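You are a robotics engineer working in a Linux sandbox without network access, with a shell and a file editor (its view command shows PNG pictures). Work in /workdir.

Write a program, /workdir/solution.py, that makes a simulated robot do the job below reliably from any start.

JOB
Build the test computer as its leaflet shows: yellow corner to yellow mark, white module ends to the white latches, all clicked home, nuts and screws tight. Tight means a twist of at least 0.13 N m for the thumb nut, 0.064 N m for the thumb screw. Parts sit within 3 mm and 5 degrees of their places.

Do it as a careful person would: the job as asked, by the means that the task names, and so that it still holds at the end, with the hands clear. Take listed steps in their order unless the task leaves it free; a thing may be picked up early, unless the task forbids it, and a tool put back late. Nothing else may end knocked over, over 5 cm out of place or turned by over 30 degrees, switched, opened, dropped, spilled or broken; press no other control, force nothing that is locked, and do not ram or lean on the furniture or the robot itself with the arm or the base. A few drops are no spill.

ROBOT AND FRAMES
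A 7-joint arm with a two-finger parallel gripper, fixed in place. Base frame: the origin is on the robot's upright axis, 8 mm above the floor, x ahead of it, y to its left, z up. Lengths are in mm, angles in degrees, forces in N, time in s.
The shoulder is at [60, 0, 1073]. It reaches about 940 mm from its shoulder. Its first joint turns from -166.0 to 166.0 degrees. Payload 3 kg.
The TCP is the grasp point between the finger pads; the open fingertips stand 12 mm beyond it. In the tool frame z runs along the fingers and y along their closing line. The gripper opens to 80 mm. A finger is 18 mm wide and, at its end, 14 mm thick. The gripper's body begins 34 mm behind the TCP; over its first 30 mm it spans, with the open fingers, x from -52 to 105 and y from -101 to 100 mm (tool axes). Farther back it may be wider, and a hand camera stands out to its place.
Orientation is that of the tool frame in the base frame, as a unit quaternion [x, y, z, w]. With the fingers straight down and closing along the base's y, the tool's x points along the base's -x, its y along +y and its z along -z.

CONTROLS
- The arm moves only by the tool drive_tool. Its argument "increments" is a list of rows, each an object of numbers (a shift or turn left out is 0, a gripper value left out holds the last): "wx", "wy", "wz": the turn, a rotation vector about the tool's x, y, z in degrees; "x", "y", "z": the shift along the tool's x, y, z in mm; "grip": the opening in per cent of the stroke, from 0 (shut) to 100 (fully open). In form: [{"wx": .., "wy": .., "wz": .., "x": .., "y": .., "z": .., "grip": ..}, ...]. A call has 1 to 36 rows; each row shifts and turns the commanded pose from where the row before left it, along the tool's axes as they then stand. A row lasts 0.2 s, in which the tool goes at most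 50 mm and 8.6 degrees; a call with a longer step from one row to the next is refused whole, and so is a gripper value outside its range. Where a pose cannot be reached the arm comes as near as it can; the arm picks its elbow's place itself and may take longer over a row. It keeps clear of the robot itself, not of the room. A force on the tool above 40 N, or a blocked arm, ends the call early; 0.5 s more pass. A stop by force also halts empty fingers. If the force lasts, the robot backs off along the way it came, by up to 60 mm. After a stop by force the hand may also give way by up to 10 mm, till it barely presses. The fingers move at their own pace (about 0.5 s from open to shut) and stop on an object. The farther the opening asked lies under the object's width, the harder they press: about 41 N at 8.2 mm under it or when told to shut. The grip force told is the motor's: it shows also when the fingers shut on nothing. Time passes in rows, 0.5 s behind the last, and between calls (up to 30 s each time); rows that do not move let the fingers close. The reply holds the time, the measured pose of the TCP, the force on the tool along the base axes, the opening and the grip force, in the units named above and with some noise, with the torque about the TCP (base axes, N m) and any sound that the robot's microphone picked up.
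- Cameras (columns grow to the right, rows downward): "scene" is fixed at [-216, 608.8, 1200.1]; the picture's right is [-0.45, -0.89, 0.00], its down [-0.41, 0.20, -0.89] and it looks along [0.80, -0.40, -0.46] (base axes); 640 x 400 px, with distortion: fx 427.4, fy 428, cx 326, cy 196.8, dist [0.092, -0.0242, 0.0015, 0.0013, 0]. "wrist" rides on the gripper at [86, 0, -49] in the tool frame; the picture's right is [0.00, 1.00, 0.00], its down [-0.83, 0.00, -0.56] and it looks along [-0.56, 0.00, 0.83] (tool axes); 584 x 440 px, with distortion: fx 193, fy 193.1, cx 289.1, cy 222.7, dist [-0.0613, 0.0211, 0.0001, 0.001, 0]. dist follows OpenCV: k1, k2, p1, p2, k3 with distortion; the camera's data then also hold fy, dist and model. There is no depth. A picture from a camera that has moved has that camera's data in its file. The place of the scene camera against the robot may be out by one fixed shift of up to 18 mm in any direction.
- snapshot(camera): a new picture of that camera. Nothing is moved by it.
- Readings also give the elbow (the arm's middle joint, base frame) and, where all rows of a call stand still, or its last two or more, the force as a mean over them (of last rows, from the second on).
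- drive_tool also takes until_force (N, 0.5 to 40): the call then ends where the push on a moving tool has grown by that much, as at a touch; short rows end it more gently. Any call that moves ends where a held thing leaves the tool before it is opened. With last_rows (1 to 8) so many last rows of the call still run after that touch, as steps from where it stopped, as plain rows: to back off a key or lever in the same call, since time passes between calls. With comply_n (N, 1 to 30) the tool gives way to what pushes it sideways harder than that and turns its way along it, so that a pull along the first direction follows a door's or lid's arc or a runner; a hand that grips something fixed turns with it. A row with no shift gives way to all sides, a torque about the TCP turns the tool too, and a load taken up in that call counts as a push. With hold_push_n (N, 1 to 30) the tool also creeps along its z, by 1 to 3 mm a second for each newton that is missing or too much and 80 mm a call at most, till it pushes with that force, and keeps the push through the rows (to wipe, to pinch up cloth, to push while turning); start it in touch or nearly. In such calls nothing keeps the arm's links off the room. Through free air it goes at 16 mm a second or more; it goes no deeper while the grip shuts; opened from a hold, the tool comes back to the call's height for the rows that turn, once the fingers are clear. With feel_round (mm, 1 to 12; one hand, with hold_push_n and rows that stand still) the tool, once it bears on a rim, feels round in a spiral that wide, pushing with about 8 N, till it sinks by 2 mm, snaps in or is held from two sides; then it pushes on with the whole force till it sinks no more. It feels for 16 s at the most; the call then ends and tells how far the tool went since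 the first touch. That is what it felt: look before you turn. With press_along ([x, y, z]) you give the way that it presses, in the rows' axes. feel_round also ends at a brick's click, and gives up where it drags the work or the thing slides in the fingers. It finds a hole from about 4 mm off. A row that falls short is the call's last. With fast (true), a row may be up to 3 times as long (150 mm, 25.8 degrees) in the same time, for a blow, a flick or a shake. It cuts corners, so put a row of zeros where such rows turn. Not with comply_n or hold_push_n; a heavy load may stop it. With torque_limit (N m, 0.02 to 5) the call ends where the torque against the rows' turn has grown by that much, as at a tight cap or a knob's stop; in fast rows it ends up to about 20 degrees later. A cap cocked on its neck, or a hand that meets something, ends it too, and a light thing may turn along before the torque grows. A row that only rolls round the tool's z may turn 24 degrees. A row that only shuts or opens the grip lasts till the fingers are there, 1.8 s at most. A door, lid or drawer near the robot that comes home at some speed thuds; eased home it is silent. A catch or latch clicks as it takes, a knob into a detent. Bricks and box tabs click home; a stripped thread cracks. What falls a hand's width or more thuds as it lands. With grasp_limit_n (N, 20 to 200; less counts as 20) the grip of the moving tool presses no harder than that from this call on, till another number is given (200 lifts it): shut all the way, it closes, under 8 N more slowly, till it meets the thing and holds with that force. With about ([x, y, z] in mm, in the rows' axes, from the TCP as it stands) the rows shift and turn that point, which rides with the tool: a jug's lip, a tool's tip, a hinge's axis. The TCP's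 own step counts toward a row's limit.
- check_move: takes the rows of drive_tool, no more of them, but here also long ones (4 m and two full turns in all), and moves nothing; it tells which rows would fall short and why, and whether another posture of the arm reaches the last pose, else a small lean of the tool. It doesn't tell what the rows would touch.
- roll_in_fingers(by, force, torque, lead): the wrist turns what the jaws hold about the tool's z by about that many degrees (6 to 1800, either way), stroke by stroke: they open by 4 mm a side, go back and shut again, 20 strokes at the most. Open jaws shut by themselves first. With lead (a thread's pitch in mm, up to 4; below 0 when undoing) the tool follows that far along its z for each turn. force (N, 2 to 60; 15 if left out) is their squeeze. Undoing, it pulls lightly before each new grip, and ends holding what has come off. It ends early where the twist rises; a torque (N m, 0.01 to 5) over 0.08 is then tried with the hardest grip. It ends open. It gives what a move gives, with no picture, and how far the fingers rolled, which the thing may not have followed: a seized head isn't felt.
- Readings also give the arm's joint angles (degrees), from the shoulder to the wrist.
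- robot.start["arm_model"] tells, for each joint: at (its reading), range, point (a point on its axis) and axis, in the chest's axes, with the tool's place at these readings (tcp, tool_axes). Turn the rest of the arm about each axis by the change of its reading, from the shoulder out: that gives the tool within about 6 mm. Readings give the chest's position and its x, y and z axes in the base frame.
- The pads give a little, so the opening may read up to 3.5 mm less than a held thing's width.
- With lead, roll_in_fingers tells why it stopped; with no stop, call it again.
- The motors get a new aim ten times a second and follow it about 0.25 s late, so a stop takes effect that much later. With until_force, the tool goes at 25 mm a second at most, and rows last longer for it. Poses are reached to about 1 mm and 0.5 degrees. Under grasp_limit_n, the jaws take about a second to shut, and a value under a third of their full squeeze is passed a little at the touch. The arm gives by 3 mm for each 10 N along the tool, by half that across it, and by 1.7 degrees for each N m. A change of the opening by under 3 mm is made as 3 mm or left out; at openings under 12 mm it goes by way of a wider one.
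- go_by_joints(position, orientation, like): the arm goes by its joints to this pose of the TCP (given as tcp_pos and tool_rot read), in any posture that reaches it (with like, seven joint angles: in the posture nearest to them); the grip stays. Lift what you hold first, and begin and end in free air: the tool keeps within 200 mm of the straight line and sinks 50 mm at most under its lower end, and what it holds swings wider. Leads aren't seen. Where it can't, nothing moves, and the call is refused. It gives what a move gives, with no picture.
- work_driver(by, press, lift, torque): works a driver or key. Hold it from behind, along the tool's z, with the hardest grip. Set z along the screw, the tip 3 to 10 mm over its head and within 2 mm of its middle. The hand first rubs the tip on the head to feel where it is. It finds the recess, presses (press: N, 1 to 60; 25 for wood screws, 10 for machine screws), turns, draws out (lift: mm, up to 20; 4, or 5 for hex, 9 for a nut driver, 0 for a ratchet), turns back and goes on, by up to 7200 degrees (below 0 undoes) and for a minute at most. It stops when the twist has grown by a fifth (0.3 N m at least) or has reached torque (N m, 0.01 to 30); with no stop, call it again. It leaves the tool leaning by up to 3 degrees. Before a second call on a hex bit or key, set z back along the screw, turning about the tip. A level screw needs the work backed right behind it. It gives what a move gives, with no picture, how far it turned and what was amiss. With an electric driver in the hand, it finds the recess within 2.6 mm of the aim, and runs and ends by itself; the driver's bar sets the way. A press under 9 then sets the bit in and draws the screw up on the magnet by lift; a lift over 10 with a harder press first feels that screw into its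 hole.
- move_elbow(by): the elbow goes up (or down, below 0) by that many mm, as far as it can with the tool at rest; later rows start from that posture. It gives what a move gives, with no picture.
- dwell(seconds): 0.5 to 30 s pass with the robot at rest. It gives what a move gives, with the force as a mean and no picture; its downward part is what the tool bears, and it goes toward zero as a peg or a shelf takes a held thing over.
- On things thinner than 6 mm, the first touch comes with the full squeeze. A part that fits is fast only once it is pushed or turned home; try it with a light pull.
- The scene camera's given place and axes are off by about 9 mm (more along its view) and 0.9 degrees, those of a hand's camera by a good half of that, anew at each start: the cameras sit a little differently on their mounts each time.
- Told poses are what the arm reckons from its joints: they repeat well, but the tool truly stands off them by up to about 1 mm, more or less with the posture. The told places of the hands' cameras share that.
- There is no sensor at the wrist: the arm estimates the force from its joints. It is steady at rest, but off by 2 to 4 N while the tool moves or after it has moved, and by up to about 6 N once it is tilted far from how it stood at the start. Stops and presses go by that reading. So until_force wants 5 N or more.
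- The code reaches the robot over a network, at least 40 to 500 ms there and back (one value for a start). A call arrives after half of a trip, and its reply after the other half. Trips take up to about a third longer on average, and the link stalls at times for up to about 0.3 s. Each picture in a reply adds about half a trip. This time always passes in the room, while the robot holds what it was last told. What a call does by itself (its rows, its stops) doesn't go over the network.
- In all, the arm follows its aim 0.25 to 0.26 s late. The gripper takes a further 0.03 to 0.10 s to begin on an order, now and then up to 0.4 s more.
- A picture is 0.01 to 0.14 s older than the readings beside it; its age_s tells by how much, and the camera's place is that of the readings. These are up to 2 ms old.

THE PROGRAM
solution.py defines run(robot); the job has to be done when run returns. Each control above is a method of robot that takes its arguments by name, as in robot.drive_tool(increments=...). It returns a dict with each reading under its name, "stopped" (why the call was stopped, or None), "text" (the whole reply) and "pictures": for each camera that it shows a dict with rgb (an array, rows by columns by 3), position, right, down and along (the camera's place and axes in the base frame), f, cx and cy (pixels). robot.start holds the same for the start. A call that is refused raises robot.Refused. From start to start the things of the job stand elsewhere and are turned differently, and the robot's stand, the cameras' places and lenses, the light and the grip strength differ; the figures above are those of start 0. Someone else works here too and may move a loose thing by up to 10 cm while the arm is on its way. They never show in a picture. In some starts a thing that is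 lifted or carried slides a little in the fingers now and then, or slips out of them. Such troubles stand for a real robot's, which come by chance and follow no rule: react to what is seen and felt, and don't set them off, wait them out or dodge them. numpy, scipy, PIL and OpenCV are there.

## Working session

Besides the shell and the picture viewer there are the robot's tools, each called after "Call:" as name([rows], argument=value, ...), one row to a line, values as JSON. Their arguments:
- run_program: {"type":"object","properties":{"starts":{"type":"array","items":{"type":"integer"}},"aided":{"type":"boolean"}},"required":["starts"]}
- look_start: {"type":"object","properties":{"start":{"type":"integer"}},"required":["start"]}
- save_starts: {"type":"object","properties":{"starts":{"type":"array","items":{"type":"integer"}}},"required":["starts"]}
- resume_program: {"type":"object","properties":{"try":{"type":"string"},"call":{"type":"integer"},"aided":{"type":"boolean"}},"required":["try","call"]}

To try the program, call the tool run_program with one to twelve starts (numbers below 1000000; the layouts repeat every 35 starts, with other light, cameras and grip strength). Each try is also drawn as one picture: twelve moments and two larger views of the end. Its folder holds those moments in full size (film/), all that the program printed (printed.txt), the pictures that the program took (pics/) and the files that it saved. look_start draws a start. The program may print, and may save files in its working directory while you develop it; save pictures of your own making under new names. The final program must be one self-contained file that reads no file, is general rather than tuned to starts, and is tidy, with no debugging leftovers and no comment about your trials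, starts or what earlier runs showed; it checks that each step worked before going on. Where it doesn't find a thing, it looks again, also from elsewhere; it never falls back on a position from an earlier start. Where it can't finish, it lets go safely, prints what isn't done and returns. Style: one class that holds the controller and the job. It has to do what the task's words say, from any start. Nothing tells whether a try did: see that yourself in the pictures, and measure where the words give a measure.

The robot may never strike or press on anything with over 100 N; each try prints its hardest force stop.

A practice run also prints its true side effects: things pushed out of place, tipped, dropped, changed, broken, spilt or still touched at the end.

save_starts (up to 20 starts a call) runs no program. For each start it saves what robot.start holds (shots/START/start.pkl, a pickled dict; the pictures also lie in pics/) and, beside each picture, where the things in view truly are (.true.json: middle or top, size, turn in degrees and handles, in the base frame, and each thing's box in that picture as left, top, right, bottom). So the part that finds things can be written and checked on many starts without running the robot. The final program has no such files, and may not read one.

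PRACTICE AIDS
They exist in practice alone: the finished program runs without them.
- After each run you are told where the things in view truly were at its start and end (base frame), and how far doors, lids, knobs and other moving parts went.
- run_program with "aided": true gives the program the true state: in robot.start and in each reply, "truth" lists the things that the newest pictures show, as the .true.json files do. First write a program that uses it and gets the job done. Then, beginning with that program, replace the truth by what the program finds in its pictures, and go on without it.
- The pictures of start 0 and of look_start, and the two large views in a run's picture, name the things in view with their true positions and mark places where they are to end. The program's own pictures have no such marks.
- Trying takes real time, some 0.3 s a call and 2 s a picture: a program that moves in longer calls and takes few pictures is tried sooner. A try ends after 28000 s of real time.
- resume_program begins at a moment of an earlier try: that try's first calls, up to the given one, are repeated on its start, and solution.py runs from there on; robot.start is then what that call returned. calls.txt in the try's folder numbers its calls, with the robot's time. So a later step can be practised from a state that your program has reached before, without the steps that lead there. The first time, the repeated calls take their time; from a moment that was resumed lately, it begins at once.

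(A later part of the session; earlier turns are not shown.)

```bash
cd /workdir; ls; wc -l src/*.py; cat src/h_job.py
```

```text
bak
dev
pics
runs
shots
solution.py
src
start0
v
   159 src/a_geom.py
   447 src/b_vision.py
   191 src/c_models.py
   181 src/d_finding.py
   173 src/d_grips.py
   229 src/e_arm.py
   323 src/f_sight.py
   150 src/f_think.py
   256 src/g_hand.py
   130 src/h_job.py
     2 src/z_run.py
  2241 total
    # ------------------------------------------------------------ the job

    def seats(self, kind, place):
        """The poses in which a part fits its place."""
        seat = self.board @ shift(*place)
        if kind == "cooler fan":
            seat = self.base_of(kind).frame @ shift(*np.subtract(place, SINK_SEAT))
        return [seat @ turn(Z, yaw) for yaw in range(0, 360, ENTRIES[kind].symmetry)]

    def burden(self, thing, parts, step):
        """How hard it is to take a part now and the others after it. What has to be pushed free is best done early."""
        picks = [] if thing.frame is None else self.picks(thing, thing.frame, 5)
        own = min((cost + 150 * (grip.use == MOVE) for cost, grip in picks), default=2400 - 400 * len(parts))
        entry = next(each for each in step if each[0] == thing.kind)
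        parts, step = [each for each in parts if each is not thing], [each for each in step if each is not entry]
        frame, thing.frame = thing.frame, self.board @ shift(*entry[1])
        later = min((self.burden(other, parts, step) for other in parts), default=0)
        thing.frame = frame
        return own + 0.9 * later

    def next_move(self, step):
        """Looks at the parts that are due, and plans the next move of the handiest one."""
        places = dict(reversed(step))
        parts = [thing for thing in self.things if thing.kind in places and not thing.fitted]
        parts = sorted(parts, key=lambda thing: self.burden(thing, parts, step) + 20 * thing.mishaps)
        if "cooler fan" in places:
            self.inspect(self.base_of("cooler fan"), self.base_of("cooler fan").frame, 4.5)
        for thing in parts:
            views, thing.place = self.examine(thing), places[thing.kind]
            move = views and self.plan(thing, self.seats(thing.kind, thing.place))
            if views and thing is parts[0] and not self.picks(thing, thing.frame, 1):
                move = self.plan_shove(thing)
            if move:
                return move, views
        for thing in parts:
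            move = thing.frame is not None and self.plan_shove(thing)
            if move:
                return move, []
        raise LookupError(f"the {parts[0].kind} " + ("was not found" if parts[0].frame is None else "cannot be reached"))

    def inspect(self, thing, seat, tolerance):
        """Checks in close pictures that a part sits on its seat."""
        before, views = self.board, self.close_views(carry(seat, thing.shape.middle), thing.shape.size.max())
        self.follow_board(views)
        seat = self.board @ inverse(before) @ seat
        found = max((judge(views, thing.kind, frame, spread(1.5, 2), self.screens(thing), (4, 3, 2, 1.5))
                     for frame in (seat, thing.frame)), key=lambda each: each.merit)
        distance, angle = apart(seat @ shift(*thing.shape.middle), found.frame @ shift(*thing.shape.middle))
        say("INSPECT", thing.kind, round(found.merit, 2), fmt(inverse(seat) @ found.frame), err(thing, seat))  # DEVX
        thing.frame = pose(seat[:3, :3] if thing.kind != "heat sink" else turn(Z, heading(found.frame[:, 0]))[:3, :3], found.frame[:3, 3])
        if distance > tolerance or angle > 5 or found.merit < 0.1:
            thing.frame = found.frame
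            raise RuntimeError(f"the {thing.kind} is not on its seat")

    def carry_out(self, move, views):
        thing = move.thing
        if move.grip is None:
            return self.shove(move)
        say("PLAN", thing.kind, move.grip.use, round(move.cost), fmt(move.grip.tool), "->", fmt(inverse(self.board) @ move.goal))  # DEVX
        self.setbacks.append(thing.frame @ move.grip.tool)
        self.pick(thing, move.grip, views)
        self.see_in_hand([self.snap()])
        self.setbacks.pop()
        if move.final:
            home = self.insert(move.goal)
            self.release(move.grip.opening)
            if not home:
                self.tamp(thing, move.goal)
            if thing.kind in THREADS:
                self.screw_down(thing, THREADS[thing.kind].run)
            self.inspect(thing, move.goal, 4.5 if self.clicked else 2.8)
            thing.fitted = True
        else:
            self.setbacks.append(move.goal @ move.grip.tool)
            self.put_down(move.goal)
            self.setbacks.pop()
            self.release(move.grip.opening)
            thing.frame = move.goal

    def fit_parts(self, step):
        """Fits the parts of a step, striking off their places; a mishap means another try."""
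        last = None
        for _ in range(8 + 8 * len(step)):
            move = None
            try:
                if not step:
                    return self.tighten_all()
                move, views = self.next_move(step)
                self.carry_out(move, views)
                if move.thing.fitted:
                    step.remove((move.thing.kind, move.thing.place))
            except (RuntimeError, self.robot.Refused) as mishap:
                say("MISHAP", mishap, [f.name for f in traceback.extract_tb(mishap.__traceback__)][1:])  # DEVX
                last = mishap
                if move:
                    move.thing.mishaps += 1
                self.free_hand()
            self.glide(self.aim); checkpoint(self, "move done")  # DEVX
        raise LookupError(f"too many tries; last mishap: {last}")

    def tighten_all(self):
        for thing in self.things:
            if thing.kind in THREADS and thing.fitted and not thing.tight:
                self.screw_down(thing, 1800)
                if not thing.tight:
                    print(f"A {thing.kind} is as tight as the fingers get it, but its twist was not confirmed.")
                    thing.tight = True

    def free_hand(self):
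        """Recovers from a mishap, even if that brings another."""
        for _ in range(3):
            with contextlib.suppress(RuntimeError, self.robot.Refused):
                return self.recover()
        if self.held:
            self.release(self.opening + 8)

    def build(self):
        try:
            self.find_board()
            self.calibrate_scene()
            self.views += self.survey()
            self.take_stock(self.views)
            say("STOCK", [(t.kind[:9], round(t.merit, 1)) for t in self.things if t.kind in STOCK and t.merit < 0.9])  # DEVX
            for step in self.todo:
                self.fit_parts(step)
        except (LookupError, RuntimeError, self.robot.Refused) as trouble:
            say("GIVE UP", traceback.format_exc())  # DEVX
            print(f"Not finished ({trouble}). Still to be fitted: {', '.join(kind for step in self.todo for kind, _ in step)}.")
        with contextlib.suppress(RuntimeError, self.robot.Refused):
            self.find_way(self.home(), None)
```

```bash
cd /workdir; cat src/f_think.py; cat src/d_grips.py
```

```text
    # ------------------------------------------------------------ planning

    def setbacks_at(self, tool):
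        return sum(np.all(np.less(apart(tool, each), (12, 20))) for each in self.setbacks)

    def strain(self, thing, frame, grip, opening):
        """How awkward it is to have a thing in a grip at a pose; infinite if it cannot be done."""
        tool, hand = frame @ grip.tool, hand_shape(opening)
        scrape, setbacks = max(0.0, 0.3 - self.off_bench(carry(tool, outline(hand)))), self.setbacks_at(tool)
        if scrape > 2 or setbacks > 2:
            return np.inf
        mates = [each for each in self.things if each is thing or (
            grip.use == FIT and thing.kind == "memory module" and (
                each.kind == thing.kind or (each.fitted and each.kind in ("heat sink", "cooler fan"))))]
        room = 10.0
        for back in (0, 15, HOVER):
            room = self.room(hand, tool @ shift(z=-back), room, mates)
            if room < 0.4:
                return np.inf
        before = tool @ shift(z=-HOVER)
        if not all(map(self.reachable, (tool, before, self.cruising(before), self.cruising(shift(z=60) @ tool)))):
            return np.inf
        return (grip.cost + self.posture(tool).strain + 40 * (1 + tool[2, 2]) + 150 / max(room, 0.8) + 40 * scrape
                + 60 * setbacks)

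    def best_move(self, thing, grips, goals):
        """The easiest way to one of the goals in one of the grips; both come with what they cost elsewhere."""
        best = Record(cost=np.inf)
        pairs = sorted(itertools.product(grips, goals), key=lambda pair: pair[0][0] + pair[1][0])
        for (first, grip), (last, goal) in pairs:
            if first + last + 30 >= best.cost:
                break
            cost = first + last + self.strain(thing, goal, grip, grip.width + SLACK)
            if cost < best.cost:
                best = Record(cost=cost, thing=thing, grip=grip, goal=goal, final=False)
        return best

    def picks(self, thing, frame, count, uses=(FIT, MOVE)):
        """The plainest few grips in which a thing can be taken from a pose, with their costs."""
        priced = ((self.strain(thing, frame, grip, grip.opening), grip) for grip in GRIPS[thing.kind] if grip.use in uses)
        return list(itertools.islice((each for each in priced if each[0] < np.inf), count))

    def open_places(self, thing, count):
        """Places on the bench with room all round, well within reach and not far from a thing."""
        flat = np.array([(x, y, 0) for x in range(-450, 481, 15) for y in range(30, 400, 15)])
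        grid = carry(self.edge, flat)
        room = np.min([distance_to(other.shape, carry(inverse(other.frame), grid + 5 * Z))
                       for other in self.things if other is not thing and other.frame is not None], axis=0)
        size = thing.shape.size.max()
        worth = (np.minimum(room, 60 + size / 3) + np.minimum(flat[:, 1], 45 + size / 3)
                 - np.abs(norm((grid - self.shoulder)[:, :2]) - 540) / 6 - norm(grid - thing.frame[:3, 3]) / 12)
        for _ in range(count):
            place = grid[np.argmax(worth)]
            worth[norm(grid - place) < 70] = -np.inf
            yield place

    def stopovers(self, thing):
        """Poses in which a thing can be laid down on its way; at the bench's edge the hand has more room."""
        rests, frames = [rest for rest in RESTS[thing.kind] if rest[2, 2] > -0.9], []
        if on_its_head(thing):
            rests = resting(thing.kind, turn(Y, 115))
        elif ENTRIES[thing.kind].half:
            frames = [self.edge @ shift(x) @ frame for frame in overhanging(thing.kind) for x in range(-510, 481, 30)]
        elif thing.kind == "thumb nut":
            frames = [self.edge @ shift(x, 45) @ turn(Z, yaw) @ rests[1]
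                      for x in range(-420, 421, 60) for yaw in range(30, 151, 20)]
        for place, rest, yaw in itertools.product(self.open_places(thing, 8 // len(rests)), rests, range(0, 360, 20)):
            frame = shift(*place) @ turn(Z, yaw) @ rest
            if carry(inverse(self.edge) @ frame, outline(thing.shape))[:, 1].min() > 15:
                frames.append(frame)
        return [frame for frame in frames if self.room(thing.shape, frame, 15.0, [thing]) > 10]

    def plan(self, thing, seats):
        """The next move of a thing: to one of its seats, else to a stopover that leads there; or None."""
        loose = [other for other in self.things if other.kind in GRIPS and not other.fitted and other is not thing]
        if on_its_head(thing):
            thing.frame = max((thing.frame @ turn(Z, yaw) for yaw in range(0, 360, 20)),
                              key=lambda frame: sum(1 / cost for cost, _ in self.picks(thing, frame, 3)))
        picks = self.picks(thing, thing.frame, 20, [FIT]) + self.picks(thing, thing.frame, 24, [MOVE])
        if not picks or any(gap(thing.shape, seats[0] @ shift(z=height), other.shape, other.frame, 2.0) < 1
                            for other in loose if other.frame is not None for height in (0, 10, 25)):
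            return None
        rise = shift(z=ENTRIES[thing.kind].stop)
        goals, grips = [(0.0, seat @ rise) for seat in seats], [grip for grip in GRIPS[thing.kind] if grip.use == FIT]
        move = self.best_move(thing, [pick for pick in picks if pick[1].use == FIT], goals)
        if move.cost < np.inf:
            move.final, move.goal = True, move.goal @ inverse(rise)
            return move
        for _ in range(2):
            onward = [(self.best_move(thing, [(0.0, grip)], goals).cost, grip) for grip in grips]
            goals = [(self.best_move(thing, onward, [(0.0, settled(thing.kind, frame, self.bench))]).cost
                      + 0.12 * (apart(thing.frame, frame)[0] + apart(frame, seats[0])[0]), frame)
                     for frame in self.stopovers(thing)]
            move = self.best_move(thing, picks, goals)
            if move.cost < np.inf:
                return move
            grips = GRIPS[thing.kind][:60]
        return None

    def best_push(self, thing, way, length):
        """Seeks the roomiest way to push a thing along with a fingertip; None if there is none."""
        side, points = np.cross(Z, way), carry(thing.frame, outline(thing.shape))
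        middle = np.r_[points.mean(0)[:2], max(points[:, 2].min(), self.bench)]
        ahead, beside = (points - middle) @ way, (points - middle) @ side

        def push(yaw, lean, tilt, opening, aside, height):
            hand, tool = hand_shape(opening), turn(Z, heading(way) + yaw) @ DOWNWARD @ turn(Y, lean) @ turn(X, tilt)
            tip = carry(tool, [(x, np.copysign(opening / 2 + y, tilt), z) for x in (-9, 9) for y in (0, 14.5) for z in (6, TIP)])
            back = ahead[np.abs(beside - aside) < 14].min() - max((tip - tip.mean(0)) @ way) - 5
            tool[:3, 3] = middle + way * back + side * aside - np.r_[tip.mean(0)[:2], tip[:, 2].min() - height]
            tools = [shift(*way * length * share) @ tool @ shift(z=-rise)
                     for share, rise in ((0, 0), (1, 0), (0.5, 0), (0, 18), (1, 18), (0, HOVER), (1, HOVER))]
            room = 10.0
            for count, each in enumerate(tools + [shift(z=rise) @ each for each in tools[-2:] for rise in (20, 50)]):
                if not self.posture(each) or self.lowest(each, opening) < self.bench + 1.5:
                    return Record(cost=2000 - 20 * count)
                room = self.room(hand, each, room, [thing])
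                if room < 1.5 or (count in (0, 3) and gap(hand, each, thing.shape, thing.frame, 2.0) < 1):
                    return Record(cost=1000 - 20 * count - 8 * min(room, 1.5))
            cost = (abs(lean) + abs(abs(tilt) - 8) + 30 * abs(np.sin(np.radians(2 * yaw))) + 8 * abs(aside) + 4 * height
                    + self.posture(tool).strain + 300 / room + 150 * self.setbacks_at(tool))
            return Record(cost=cost if all(map(self.reachable, tools[:2])) else 750, thing=thing, tool=tool,
                          opening=opening, push=way * length, grip=None)

        aside = 3 + 0.25 * np.ptp(beside)
        bounds = (-45, 315), (-50, 50), (-45, 45), (3, 80), (-aside, aside), (2, 2 + 0.55 * np.ptp(points[:, 2]))
        for seed in range(2):
            best = push(*optimize.differential_evolution(lambda values: push(*values).cost, bounds, maxiter=40,
                                                         popsize=12, polish=False, seed=seed).x)
            if best.cost < 700:
                return best
        return None

    def plan_shove(self, thing):
        """A push that brings a thing toward a place where it can be gripped well, or None."""
        ways = [turn(Z, yaw)[:3, :3] @ self.board[:3, 0] for yaw in range(0, 360, 15)]
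        ways.sort(key=lambda way: way @ (thing.frame[:3, 3] - self.shoulder))
        needed = min(self.room(thing.shape, thing.frame, 4.0, [thing]), 1.0) - 2
        for distance in range(8, 241, 8):
            for way in list(ways):
                frame = shift(*way * distance) @ thing.frame
                if (self.room(thing.shape, frame, 4.0, [thing]) < needed
                        or carry(inverse(self.edge) @ frame, thing.shape.middle)[1] < 35):
                    ways = [each for each in ways if each is not way]
                elif distance % 40 == 0 and len(self.picks(thing, frame, 4)) == 4:
                    push = self.best_push(thing, way, 46)
                    if push:
                        return push
                    ways = [each for each in ways if each is not way]
        return None
# ---------------------------------------------------------------- grips

TIP, FINGER_WIDTH, HOVER, SLACK, SHUT = 12.0, 18.0, 38.0, 3.4, 0.15
FIT, MOVE = "fit", "move"
AROUND = [turn(Z, yaw)[:3, 0] for yaw in range(0, 180, 30)]
LEANS = (0, -15, 15, -30, 30, -45, 45)


def pinches(use, point, closing, along, width, beyond, leans=(0,), spare=14.0, cost=0.0):
    """Grips on a point of a thing, from both sides, whose fingertips end a little beyond that point.

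    Each lean turns the tool about the closing line. use tells whether the part can be fitted so, or only moved.
    """
    grips = []
    for lean, roll in itertools.product(leans, (0, 180)):
        slope, side = np.tan(np.radians(abs(lean))), np.copysign(1, lean)
        chord = min(beyond * (slope + 1 / (slope + 1e-9)), FINGER_WIDTH * np.hypot(1, slope))
        tool = (pose(axes_from(along, np.cross(closing, along)), point)
                @ shift(side * (beyond * slope - chord / 2), 0, beyond) @ turn(Y, lean)
                @ shift(side * FINGER_WIDTH / 2, 0, -TIP) @ turn(Z, roll))
        grips.append(Record(use=use, tool=tool, width=width, opening=min(width + spare, 80.0), cost=cost))
    return grips


def card_grips(kind):
    """A card is fitted by its faces; lying, it is moved by its edges, its tab or its bracket."""
    top = SHAPES[kind].high[0, 2]
    middle, width, upper = (-5.95, 13.5, 56.8) if kind == "graphics card" else (0.0, 1.6, top)
    grips = [grip for depth, spare, cost in ((8, 12, 0), (5.5, 12, 25), (5.5, 6, 40))
             for grip in pinches(FIT, (middle, 0, upper - depth), X, -Z, width, depth, (0, -15, 15), spare, cost)]
    for grip in grips:
        grip.cost += 40 * (grip.tool[1, 0] > 0) + 200 * abs(grip.tool[1, 2])
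    for along in (X, -X):
        for y, (beyond, spare, cost) in itertools.product((20, 32, 0, 54, -20), ((7, 14, 0), (3.2, 14, 15), (2.2, 7, 50))):
            foot = 7.0 * (y > 42)
            grips += pinches(MOVE, (0, y, (foot + top) / 2), Z, along, top - foot, beyond, LEANS[:5], spare,
                             cost + abs(y - 20))
        grips += pinches(MOVE, (0, -36, top / 2), Z, along, top, 1.7, LEANS, 8, 160)
        grips += pinches(MOVE, (0, 90, 68.25), Z, along, 1.5, 5, LEANS, 10, 70)
        for z in (53, 40, 27, 17):
            grips += pinches(MOVE, (-6 * along[0], 77.75, z), Y, along, 1.5, 4, (0, -7, 7, *LEANS[1:5]), 8, 110)
    return grips


def sink_grips():
    """Far out, the heat sink is taken with the hand askew."""
    grips = pinches(FIT, (0, 0, 27), Y, -Z, 56, 8, spare=10)
    for (x, z), skew in itertools.product(((0, 26), (-15, 28), (15, 28), (-29, 30), (29, 30)), (0, -7, 7, -13, 13)):
        for grip in pinches(MOVE, (x, 0, z), Y, -Z, 56, 36 - z, LEANS, 16, 3 * abs(x) + 8 * abs(skew)):
            grip.tool = grip.tool @ turn(X, skew)
            grips.append(grip)
    return grips + [grip for y in (-44, 44) for grip in pinches(MOVE, (0, y, 5.2), X, -Z, 21.5, 4.2, LEANS, cost=150)]


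def module_grips():
    grips = [grip for lean in LEANS[:5]
             for grip in pinches(FIT, (0, 0, 34), X, -Z, 6, 3.8 + abs(lean) / 6, (lean,), 6, 3 * abs(lean))]
    return grips + [grip for along, y in itertools.product((X, -X), (0, -25, 25, -50, 50))
                    for grip in pinches(MOVE, (0, y, 19), Z, along, 38, 2.3, LEANS[:5], cost=abs(y))]


def stick_grips():
    grips = pinches(FIT, (0, 0, 36), Y, -Z, 8.4, 8, spare=10) + pinches(FIT, (0, 0, 36), X, -Z, 17.3, 8, cost=20)
    for side, (closing, along, width, beyond) in itertools.product((-1, 1), ((X, Y, 17.3, 3.4), (Y, X, 8.4, 7.3))):
        grips += pinches(FIT, (0, 0, 33), closing, side * along, width, beyond, (-49, 49), cost=20)
        for z, spare in itertools.product((28, 40, 16, 47), (14, 6)):
            grips += pinches(MOVE, (0, 0, z), closing, side * along, width, beyond, LEANS, spare, 3 * abs(z - 28) + 70 - 5 * spare)
        grips += pinches(MOVE, (0, 0, 22.2), Z, side * along, 44.4, beyond, LEANS[:5], 10, 90)
    return grips


def knob_grips(kind, head, middle):
    """Grips on a thumb nut or screw: from above, aslant so that it can be set upright, and any that move it.

    One that stands on its head is taken higher up. Far out, just the near rim of its two ends is pinched.
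    """
    length, beyond = SHAPES[kind].size[2], head / 2 - 1.2

    def across(angle, leans, spare, cost):
        closing, centre = turn(X, angle)[:3, 1], Z * (middle if abs(angle) < 45 else length / 2)
        points = outline(SHAPES[kind]) - centre
        span = points[np.abs(points @ np.cross(closing, X)) < FINGER_WIDTH / 2] @ closing
        return pinches(MOVE, centre + closing * (span.max() + span.min()) / 2, closing, X, np.ptp(span), beyond,
                       leans, spare, cost + {0: 0, 90: 20}.get(angle, 70))

    grips = [grip for closing in AROUND for grip in pinches(FIT, (0, 0, middle), closing, -Z, head, length - middle - 1.5)]
    grips += pinches(FIT, (0, 0, middle), Y, X, head, beyond, (49, 44))
    for angle, (spare, cost) in itertools.product((0, -20, 20, -35, 35, -55, 55, -72, 72, 90), ((14, 0), (6, 60))):
        grips += across(angle, (0, -14, 14, -26, 26, -37, 37, -48, 48, -58, 58), spare, cost)
    for grip in across(0, (-35, -45, -55), 14, 40):
        grip.tool[2, 3] = length - 1 - np.abs(grip.tool[2, :3]) @ (FINGER_WIDTH / 2, 0, TIP)
        grips.append(grip)
    for angle, short, skew in itertools.product((90, -76, 76), (0.3, 0.45, 0.57), (0, -4, 4)):
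        for grip in across(angle, (-36, 36, -45, 45), 10, 100 + 180 * short + 5 * abs(skew)):
            back = short * head * unit(grip.tool[:3, 2] * (0, 1, 1)) + X * abs(skew) / 3
            grip.tool = shift(*-back) @ grip.tool @ turn(X, skew)
            grips.append(grip)
    return grips


GRIPS = {
    "processor": [grip for closing in (X, Y) for beyond, cost in ((2.2, 0), (1.2, 30))
                  for grip in pinches(FIT, (0, 0, 1.5), closing, -Z, 37.5, beyond, spare=9, cost=cost)],
    "heat sink": sink_grips(),
    "cooler fan": [grip for closing, width in ((X, 60), (Y, 50)) for use, leans in ((FIT, (0,)), (MOVE, LEANS[1:]))
                   for grip in pinches(use, (0, 0, 9), closing, -Z, width, 6, leans, 10)],
    "memory module": module_grips(),
    "boot stick": stick_grips(),
    "thumb nut": knob_grips("thumb nut", 17.7, 23),
    "thumb screw": knob_grips("thumb screw", 13.5, 19.2),
    **{kind: card_grips(kind) for kind in CARD_SLOTS},
}
GRIPS = {kind: [grip for grip in sorted(grips, key=lambda grip: grip.cost)
                if gap(SHAPES[kind], np.eye(4), hand_shape(grip.opening), grip.tool, 1.0) > 0.3]
         for kind, grips in GRIPS.items()}


def lying(kind, tilt):
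    """The pose in which a card or module lies on one of its sides."""
    frames = resting(kind, *(tilt @ turn(Z, pitch) for pitch in np.arange(-4, 4.1, 0.2)))
    return min(frames, key=lambda frame: carry(frame, SHAPES[kind].middle)[2])


RESTS = {kind: [lying(kind, tilt) for tilt in FLAT] if kind in CARD_SLOTS or kind == "memory module" else TRAITS[kind].rests
         for kind in GRIPS}


def settled(kind, frame, level):
    """The nearest pose in which a part rests on a level."""
    rest = max(RESTS[kind], key=lambda rest: rest[2, 2] * frame[2, 2] + (
        np.sqrt(abs((1 - rest[2, 2] ** 2) * (1 - frame[2, 2] ** 2))) if kind in THREADS else rest[2, :2] @ frame[2, :2]))
    axis = 2 if abs(rest[2, 2]) < 0.5 else 0
    middle = carry(frame, SHAPES[kind].middle)
    return shift(*middle[:2], level) @ turn(Z, heading(frame[:, axis]) - heading(rest[:, axis])) @ rest


def on_its_head(thing):
    return thing.kind in THREADS and thing.frame[2, 2] < -0.7


def overhanging(kind):
    """Poses, from the bench's front edge, in which a card or module lies with just a grip's depth over it."""
    grip = max((grip for grip in GRIPS[kind] if grip.use == FIT), key=lambda grip: grip.tool[2, 3])
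    tips = carry(grip.tool, [(side * FINGER_WIDTH / 2, 0, TIP) for side in (-1, 1)])
    frames = []
    for flat, skew in itertools.product(RESTS[kind], (0, -12, 12, -24, 24)):
        frame = turn(Z, skew - 90 - heading(flat[:, 2])) @ flat
        frame = shift(-carry(frame, tips)[:, 0].mean(), -carry(frame, tips)[:, 1].max() - 3) @ frame
        if frame[1, 1] > -0.01:
            frames.append(frame)
    return frames


# How a part goes in. Heights over its seat: to come in at, at which it meets it and at which it stops. Then how far
# it has to sink to be surely in, how far aside the rim can be felt, how many places to try, the push in N,
# the half length of a slot, and the turn after which it fits again.
ENTRIES = {kind: Record(**dict(zip("high mouth stop sunk rim tries push half symmetry".split(), values))) for kind, values in {
    "processor": (25, 2.0, 0, 1.3, 0, 13, 5, 0, 360), "heat sink": (36, 17, 0, 14, 0, 19, 6, 0, 180),
    "cooler fan": (25, 5, 0, 2.7, 0, 13, 32, 0, 180), "boot stick": (35, 10.4, 0, 1.2, 3.5, 13, 32, 0, 180),
    "thumb nut": (40, 14.0, 5.0, 6.5, 4, 25, 5, 0, 20), "thumb screw": (40, 7.7, 4.9, 2.2, 6.5, 35, 4, 0, 20),
    "memory module": (45, 7, 0, 0, 0, 0, 32, 66.5, 360),
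    **{kind: (75, 7, 0.5, 0, 0, 0, 32, 42, 360) for kind in CARD_SLOTS}}.items()}

# How a thread is done up: the height of the hand over the seat, the jaws' opening, the turn in one go, the turn
# right after setting it on (both nuts are run down before either is tightened, so the heat sink stays level),
# and the twists in N m that it must and that it should get.
THREADS = {"thumb nut": Record(height=34.8, opening=24, stroke=56, run=2128, twists=(0.145, 0.175)),
           "thumb screw": Record(height=27.5, opening=24, stroke=900, run=3600, twists=(0.085, 0.11))}

# The leaflet's steps, as kinds of parts and their places; within a step the kinds may come in any order.
STEPS = [[("processor", SOCKET)], [("heat sink", SINK_SEAT)], [("thumb nut", (x, y, 15.0)) for x, y in STUDS],
         [("cooler fan", FAN_SEAT)], [("memory module", slot) for slot in MODULE_SLOTS], list(CARD_SLOTS.items()),
         [("thumb screw", (x, y, 64.7)) for x, y in SCREW_HOLES], [("boot stick", PORT)]]
```

```bash
cd /workdir; cat src/g_hand.py
```

```text
    # ------------------------------------------------------------ handling

    def set_jaws(self, opening):
        self.drive([self.aim] * 3, opening, grasp_limit_n=200)

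    def pick(self, thing, grip, views):
        """Takes a thing in a grip, after a last look from just before it."""
        self.travel(thing.frame @ grip.tool @ shift(z=-HOVER), grip.opening)
        view, screens = self.snap(), self.screens(thing)
        if unit(view.eye[:3, 3] - (thing.frame @ grip.tool)[:3, 3])[2] > 0.3:
            last = judge([view], thing.kind, thing.frame, spread(2, 2), screens, (6, 3, 2))
            say("hover", thing.kind, round(last.merit, 2), round(thing.merit, 2), np.round(step_of(inverse(thing.frame) @ last.frame)[:3], 1), err(thing))  # DEVX
            thing.doubted = last.merit < 0.35 and not thing.doubted
            if thing.doubted:
                raise RuntimeError(f"the {thing.kind} is not where it was")
            thing.frame = judge([view] * 2 + views, thing.kind, thing.frame, leeway(thing.kind) / 4, screens, (3, 2, 1.5)).frame
        tool = thing.frame @ grip.tool
        tool = shift(z=max(0, -0.3 - self.off_bench(carry(tool, outline(hand_shape(grip.opening)))))) @ tool
        self.approach(tool)
        self.set_jaws(0)
        say("closed", self.opening, "want", round(grip.width, 1), self.reading["grip_force"], self.reading["force"])  # DEVX
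        if not max(SHUT, (grip.width if grip.use == FIT else 0.55 * grip.width) - 4.5) < self.opening < grip.width + 3:
            self.misses += [carry(thing.frame, thing.shape.middle)] * (self.opening <= SHUT and thing.merit < 1)
            self.set_jaws(grip.opening)
            raise RuntimeError(f"the {thing.kind} was not gripped")
        thing.grip, thing.width, thing.down, self.held = inverse(grip.tool), self.opening, -tool[2, :3], thing
        thing.grip[[0, 2], 3] += (inverse(self.tool) @ thing.frame @ grip.tool)[[0, 2], 3]
        thing.taken, thing.trail = thing.grip, [thing.frame]
        self.glide(shift(z=25) @ self.aim, stride=6, rest=0, until_force=max(ENTRIES[thing.kind].push, 16))
        self.glide(shift(z=35) @ self.aim, stride=15)

    def see_in_hand(self, views, pressed=False):
        """Finds how the held thing sits in the fingers. It may have slid; a card, or what was pressed, may have swung."""
        thing, tool, ray = self.held, views[0].tool, unit(self.mount[:3, 3])
        expected = tool @ thing.taken
        frame, score = fit_shape(views, thing.shape, expected, spread(0.6, (0.3, 0.8, 0.1)), anchor=tool, reaches=(4, 2.5, 1.5))
        down = min((unit(way * (1, 0, 1) + 0.1 * Z) for way in (thing.down, -tool[2, :3])), key=lambda way: abs(way @ ray))
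        slides = (0, 3, 6, -3) if abs(down @ ray) < 0.85 else (0,)
        swings = (0, -6, 6) if pressed or thing.kind in CARD_SLOTS else (0,)
        anchor = tool @ pose(axes_from(down, np.cross(Y, down)))
        loose = spread((0.6, 0.6, len(slides)), (0.3, max(*swings, 0.8), 0.1))
        guesses = [anchor @ shift(z=slide) @ turn(Y, swing) @ inverse(anchor) @ expected for slide in slides for swing in swings]
        other, better = max((fit_shape(views, thing.shape, guess, loose, anchor, (5, 3, 2, 1.5), expected=expected)
                             for guess in guesses), key=lambda fit: fit[1])
        moved = better > (1.05 if pressed else 1.15) * (score + 0.02) and len(slides) > 1
        say("in hand", thing.kind, self.opening, moved, [(float(round(s, 2)), slid(tool, f, thing)) for f, s in ((frame, score), (other, better))], err(thing, other if moved else frame), "was", err(thing, tool @ thing.grip)[:22])  # DEVX
        thing.grip = inverse(tool) @ (other if moved else frame)
        thing.taken = thing.grip if moved else thing.taken

    def sight(self, seat, pressed=False):
        """Looks at the held thing and at what takes it; returns the seat as the camera sees it from here."""
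        view, base = self.snap(), self.base_of(self.held.kind)
        self.see_in_hand([view, self.snap("scene")] if self.scene and ENTRIES[self.held.kind].half else [view], pressed)
        frame, score = fit_shape([view], base.shape, base.frame, spread((1.0, 1.0, 0.4), (0.1, 0.1, 0.2)),
                                 anchor=shift(*seat[:3, 3]), reaches=(3, 2, 1.5),
                                 screens=self.screens(base) + [screen(self.held.shape, view.tool @ self.held.grip)])
        say("base", round(score, 2), np.round((inverse(seat) @ frame @ inverse(base.frame) @ seat)[:3, 3], 2))  # DEVX
        return frame @ inverse(base.frame) @ seat

    def base_of(self, kind):
        return next(thing for thing in self.things if thing.kind == ("heat sink" if kind == "cooler fan" else "board"))

    def lead(self, *frames, stride=2.0):
        """Leads the held thing slowly through poses, in or near touch; returns the force on it."""
        tools = [frame @ inverse(self.held.grip) for frame in frames]
        return self.creep(subdivide([self.aim, *tools], stride, 1.0))

    def creep(self, tools):
        self.drive(tools + tools[-1:] * 2)
        return np.subtract(self.reading["force"], self.unloaded)

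    def weigh(self):
        self.drive([self.aim] * 2)
        self.unloaded = np.array(self.reading["mean force"])

    def height_over(self, goal):
        return (self.tool @ self.held.grip - goal)[2, 3]

    def press(self, force, most):
        """Pushes straight down by so many mm at most, till the force is reached or something clicks.

        The hand gives way sideward, and wiggles under a firm push so that nothing stays caught on a chamfer.
        """
        load, start = np.subtract(self.reading["force"], self.unloaded), self.tool[:3, 3]
        for _ in range(16):
            gone = start - self.tool[:3, 3]
            if load[2] > (min(force, 24) if self.clicked else force) - 1 or gone[2] > most or norm(gone[:2]) > 4.5:
                break
            goal = shift(*load[:2] / 3.5, -np.clip((force - load[2]) / 2.6, 1, 3 if load[2] < 9 else 2.2)) @ self.aim
            load = self.creep([goal @ shift(y=side) for side in ((0, 0) if load[2] < 9 else (1.5, 1.5, -1.5, -1.5, 0))])
            rep(self, "press", self.dbg)  # DEVX

    def ease_off(self):
        self.creep(subdivide([self.aim, pose(self.aim[:3, :3], self.tool[:3, 3])], 5))

    def slot_in(self, goal, entry):
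        """Sets a long edge into its slot: one end first, against the slot's end, then the other."""
        def tipped(along, height, rise):
            return (goal @ shift(0, along - entry.half, entry.mouth + height)
                    @ turn(X, np.degrees(rise / entry.half / 2)) @ shift(y=entry.half))

        self.lead(tipped(1.6, 2, 5), tipped(1.6, -2.6, 5))
        self.lead(tipped(-2.4, -2.6, 5), stride=1)
        rep(self, "end back", goal)  # DEVX
        self.lead(tipped(-2.4, -2.6, 0), tipped(-1.2, -4.5, 0), stride=1)
        rep(self, "level", goal)  # DEVX
        return True

    def touch(self, goal, start, lowest):
        """Lowers the held part from a height over a pose till it bears on something; returns its height there."""
        now, height = self.aim @ self.held.grip, start - 4
        self.lead(shift(z=max(0, start + (goal - now)[2, 3])) @ now, *[shift(z=start) @ goal] * 2, shift(z=height) @ goal)
        while self.height_over(goal) < height + 1.5 and height > lowest - 1.5:
            height -= 1.5 if self.height_over(goal) > height + 0.6 else 2.5
            self.lead(shift(z=height) @ goal)
        rep(self, "touch", self.dbg)  # DEVX
        return self.height_over(goal)

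    def peg_in(self, goal, entry):
        """Sets a part on its seat, trying round about till it sinks in; tells whether it is worth a push."""
        closing = unit((inverse(goal) @ self.aim)[:3, 1] * (1, 1, 0))
        rim, depth, heights = entry.mouth, entry.mouth - entry.stop, {}

        def probe(place):
            return self.touch(goal @ shift(*np.dot(place, [np.cross(closing, Z), closing])), rim + 3, rim - depth - 3)

        if entry.rim:
            felt = probe((0, entry.rim))
            rim = felt if felt > rim - 4 else rim
        for _ in range(entry.tries):
            lower = [place for place, height in heights.items() if entry.sunk / 2 < rim - height <= entry.sunk]
            place = min((place for place in itertools.product(range(-6, 7), range(-2, 3)) if place not in heights),
                        key=lambda place: norm((place - np.mean(lower or [(0, 0)], 0)) * (1 if lower else 0.45, 1)))
            heights[place] = height = probe(place)
            if entry.sunk < rim - height < depth + 3:
                return True
            if height > rim + 0.7:
                rim, heights = height, {place: height}
        if entry.push > 10:
            probe(min(heights, key=heights.get))
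        return entry.push > 10

    def insert(self, seat):
        """Brings the held part to its seat and pushes it home; tells whether it clicked, if it should."""
        entry = ENTRIES[self.held.kind]
        ahead = shift(0, -3 * bool(entry.half), entry.mouth + 7)
        self.travel(seat @ shift(0, ahead[1, 3], entry.high) @ inverse(self.held.grip))
        for attempt, (x, y) in enumerate(((0, 0), (0, -1), (0.8, 0.8), (-0.8, 0), (0, 2))[:5 if entry.half else 3]):
            self.settle(self.sight(seat, attempt > 0) @ ahead @ inverse(self.held.grip), stride=10, until_force=12)
            self.weigh()
            checkpoint(self, "over " + self.held.kind)  # DEVX
            goal, self.clicked = self.sight(seat), False
            self.dbg = goal  # DEVX
            if self.slot_in(goal @ shift(x, y), entry) if entry.half else self.peg_in(goal, entry):
                self.press(entry.push, entry.mouth + 2)
                self.ease_off()
                rep(self, "eased", goal)  # DEVX
                if self.clicked or entry.push < 10:
                    return True
                if attempt and self.height_over(goal) < 2.5 and norm((self.tool @ self.held.grip - goal)[:2, 3]) < 3:
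                    return False
            self.lead(goal @ ahead @ shift(y=-ahead[1, 3], z=4), stride=3)
        raise RuntimeError(f"the {self.held.kind} did not go home")

    def tamp(self, thing, seat):
        """Presses a part that slides in the fingers home with their tips."""
        tools = [seat @ shift(z=thing.shape.high[0, 2] + TIP + 9) @ turn(Z, yaw) @ DOWNWARD @ shift(y=5) for yaw in (90, 270)]
        tool = next(filter(self.posture, tools), tools[0])
        self.travel(shift(z=HOVER) @ tool, 0)
        self.approach(tool)
        self.weigh()
        self.press(36, 11)
        self.ease_off()
        self.glide(shift(z=HOVER) @ tool, stride=10)
        if not self.clicked:
            raise RuntimeError(f"the {thing.kind} did not click")

    def put_down(self, goal):
        """Lays the held thing down; to the bench's edge it comes from over the bench."""
        tool = shift(z=40) @ goal @ inverse(self.held.grip)
        inland = shift(*self.edge[:3, 1] * max(0, 80 - (inverse(self.edge) @ goal)[1, 3])) @ tool
        self.travel(inland if self.reachable(inland) and self.free(inland, self.opening) > 12 else tool)
        self.see_in_hand([self.snap()])
        self.glide(*(shift(z=height) @ goal @ inverse(self.held.grip) for height in (30, 8)), stride=10, until_force=12)
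        self.dbg = goal  # DEVX
        self.touch(goal, 7, -2)
        self.ease_off()

    def release(self, opening):
        """Lets go, opening the jaws no wider than there is room for, and draws back."""
        if self.clearance(self.aim, opening, 2.0) < min(1.5, self.clearance(self.aim, self.opening, 2.0) - 0.5):
            opening = self.opening + SLACK + 0.6
        thing, self.held = self.held, None
        thing.frame, thing.askew, thing.trail = self.tool @ thing.grip, True, []
        self.set_jaws(opening)
        self.glide(self.aim @ shift(z=-HOVER), stride=10)

    def shove(self, move):
        say("SHOVE", move.thing.kind, round(move.cost), np.round(move.push @ self.board[:3, :2]), round(move.opening), fmt(inverse(self.board) @ move.tool))  # DEVX
        self.setbacks.append(move.tool)
        self.travel(move.tool @ shift(z=-HOVER), move.opening)
        self.approach(move.tool)
        move.thing.frame = shift(*0.8 * move.push) @ move.thing.frame
        self.glide(shift(*move.push) @ move.tool, stride=5, until_force=12)
        self.glide(shift(*-2 * unit(move.push)) @ self.aim @ shift(z=-HOVER), stride=8)

    def screw_down(self, thing, degrees):
        """Runs a nut or screw down between the fingers, by so many degrees or till it is tight."""
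        thread = THREADS[thing.kind]
        over = self.board @ shift(*thing.place) @ shift(z=thread.height)
        tools = [over @ turn(Z, yaw + 28) @ DOWNWARD for yaw in (90, 270)]
        tool = next(each for each in tools if self.posture(each) and self.posture(each @ turn(Z, 60)))
        self.travel(tool @ shift(z=-HOVER), thread.opening)
        self.approach(tool)
        checkpoint(self, "round " + thing.kind)  # DEVX

        def roll(stroke, twist):
            self.glide(tool, opening=thread.opening, rest=0)
            reply = self.note(self.robot.roll_in_fingers(by=stroke, force=15, lead=0.8, torque=twist))
            self.lose_aim()
            if reply["stopped"] or reply.get("strokes") != 1: rep(self, "rolled %s" % twist, over)  # DEVX
            return "torque asked for" in str(reply["stopped"])

        thing.tight = any(roll(thread.stroke, thread.twists[0]) for _ in range(degrees // thread.stroke))
        if thing.tight:
            any(roll(56, thread.twists[1]) for _ in range(2))
        self.glide(self.aim @ shift(z=-HOVER), stride=10)

    def recover(self):
        """Frees the hand after a mishap: what it still holds is laid on the open bench."""
        thing = self.held
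        if thing:
            thing.frame, thing.askew, thing.width = self.tool @ thing.grip, True, 0.0
        if thing and self.opening > SHUT:
            self.glide(shift(z=40) @ self.aim, stride=8)
            self.lay_down(thing)
        elif thing:
            self.held = None
            thing.trail.append(thing.frame)
            thing.frame = shift(z=self.bench + 10 - carry(thing.frame, outline(thing.shape))[:, 2].min()) @ thing.frame
        if self.clearance(self.aim, self.opening) < 15:
            self.glide(self.aim @ shift(z=-HOVER), stride=10)

    def lay_down(self, thing):
        """Lowers a thing onto the open bench by feel, however it hangs in the fingers."""
        for place in self.open_places(thing, 8):
            tool = turn(Z, heading(place - self.shoulder) - heading(self.aim[:3, 3] - self.shoulder)) @ self.aim
            tool[:3, 3] = place
            tool = shift(z=self.bench + 1 - self.lowest(tool, 80)) @ tool
            if self.reachable(tool) and self.room(hand_shape(80), tool, 10.0) > 5:
                break
        self.travel(shift(z=CRUISE) @ tool)
        with contextlib.suppress(RuntimeError):
            self.glide(tool, stride=5, until_force=6)
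        self.release(min(self.opening + 20, 80))
        thing.trail = [thing.frame]
```

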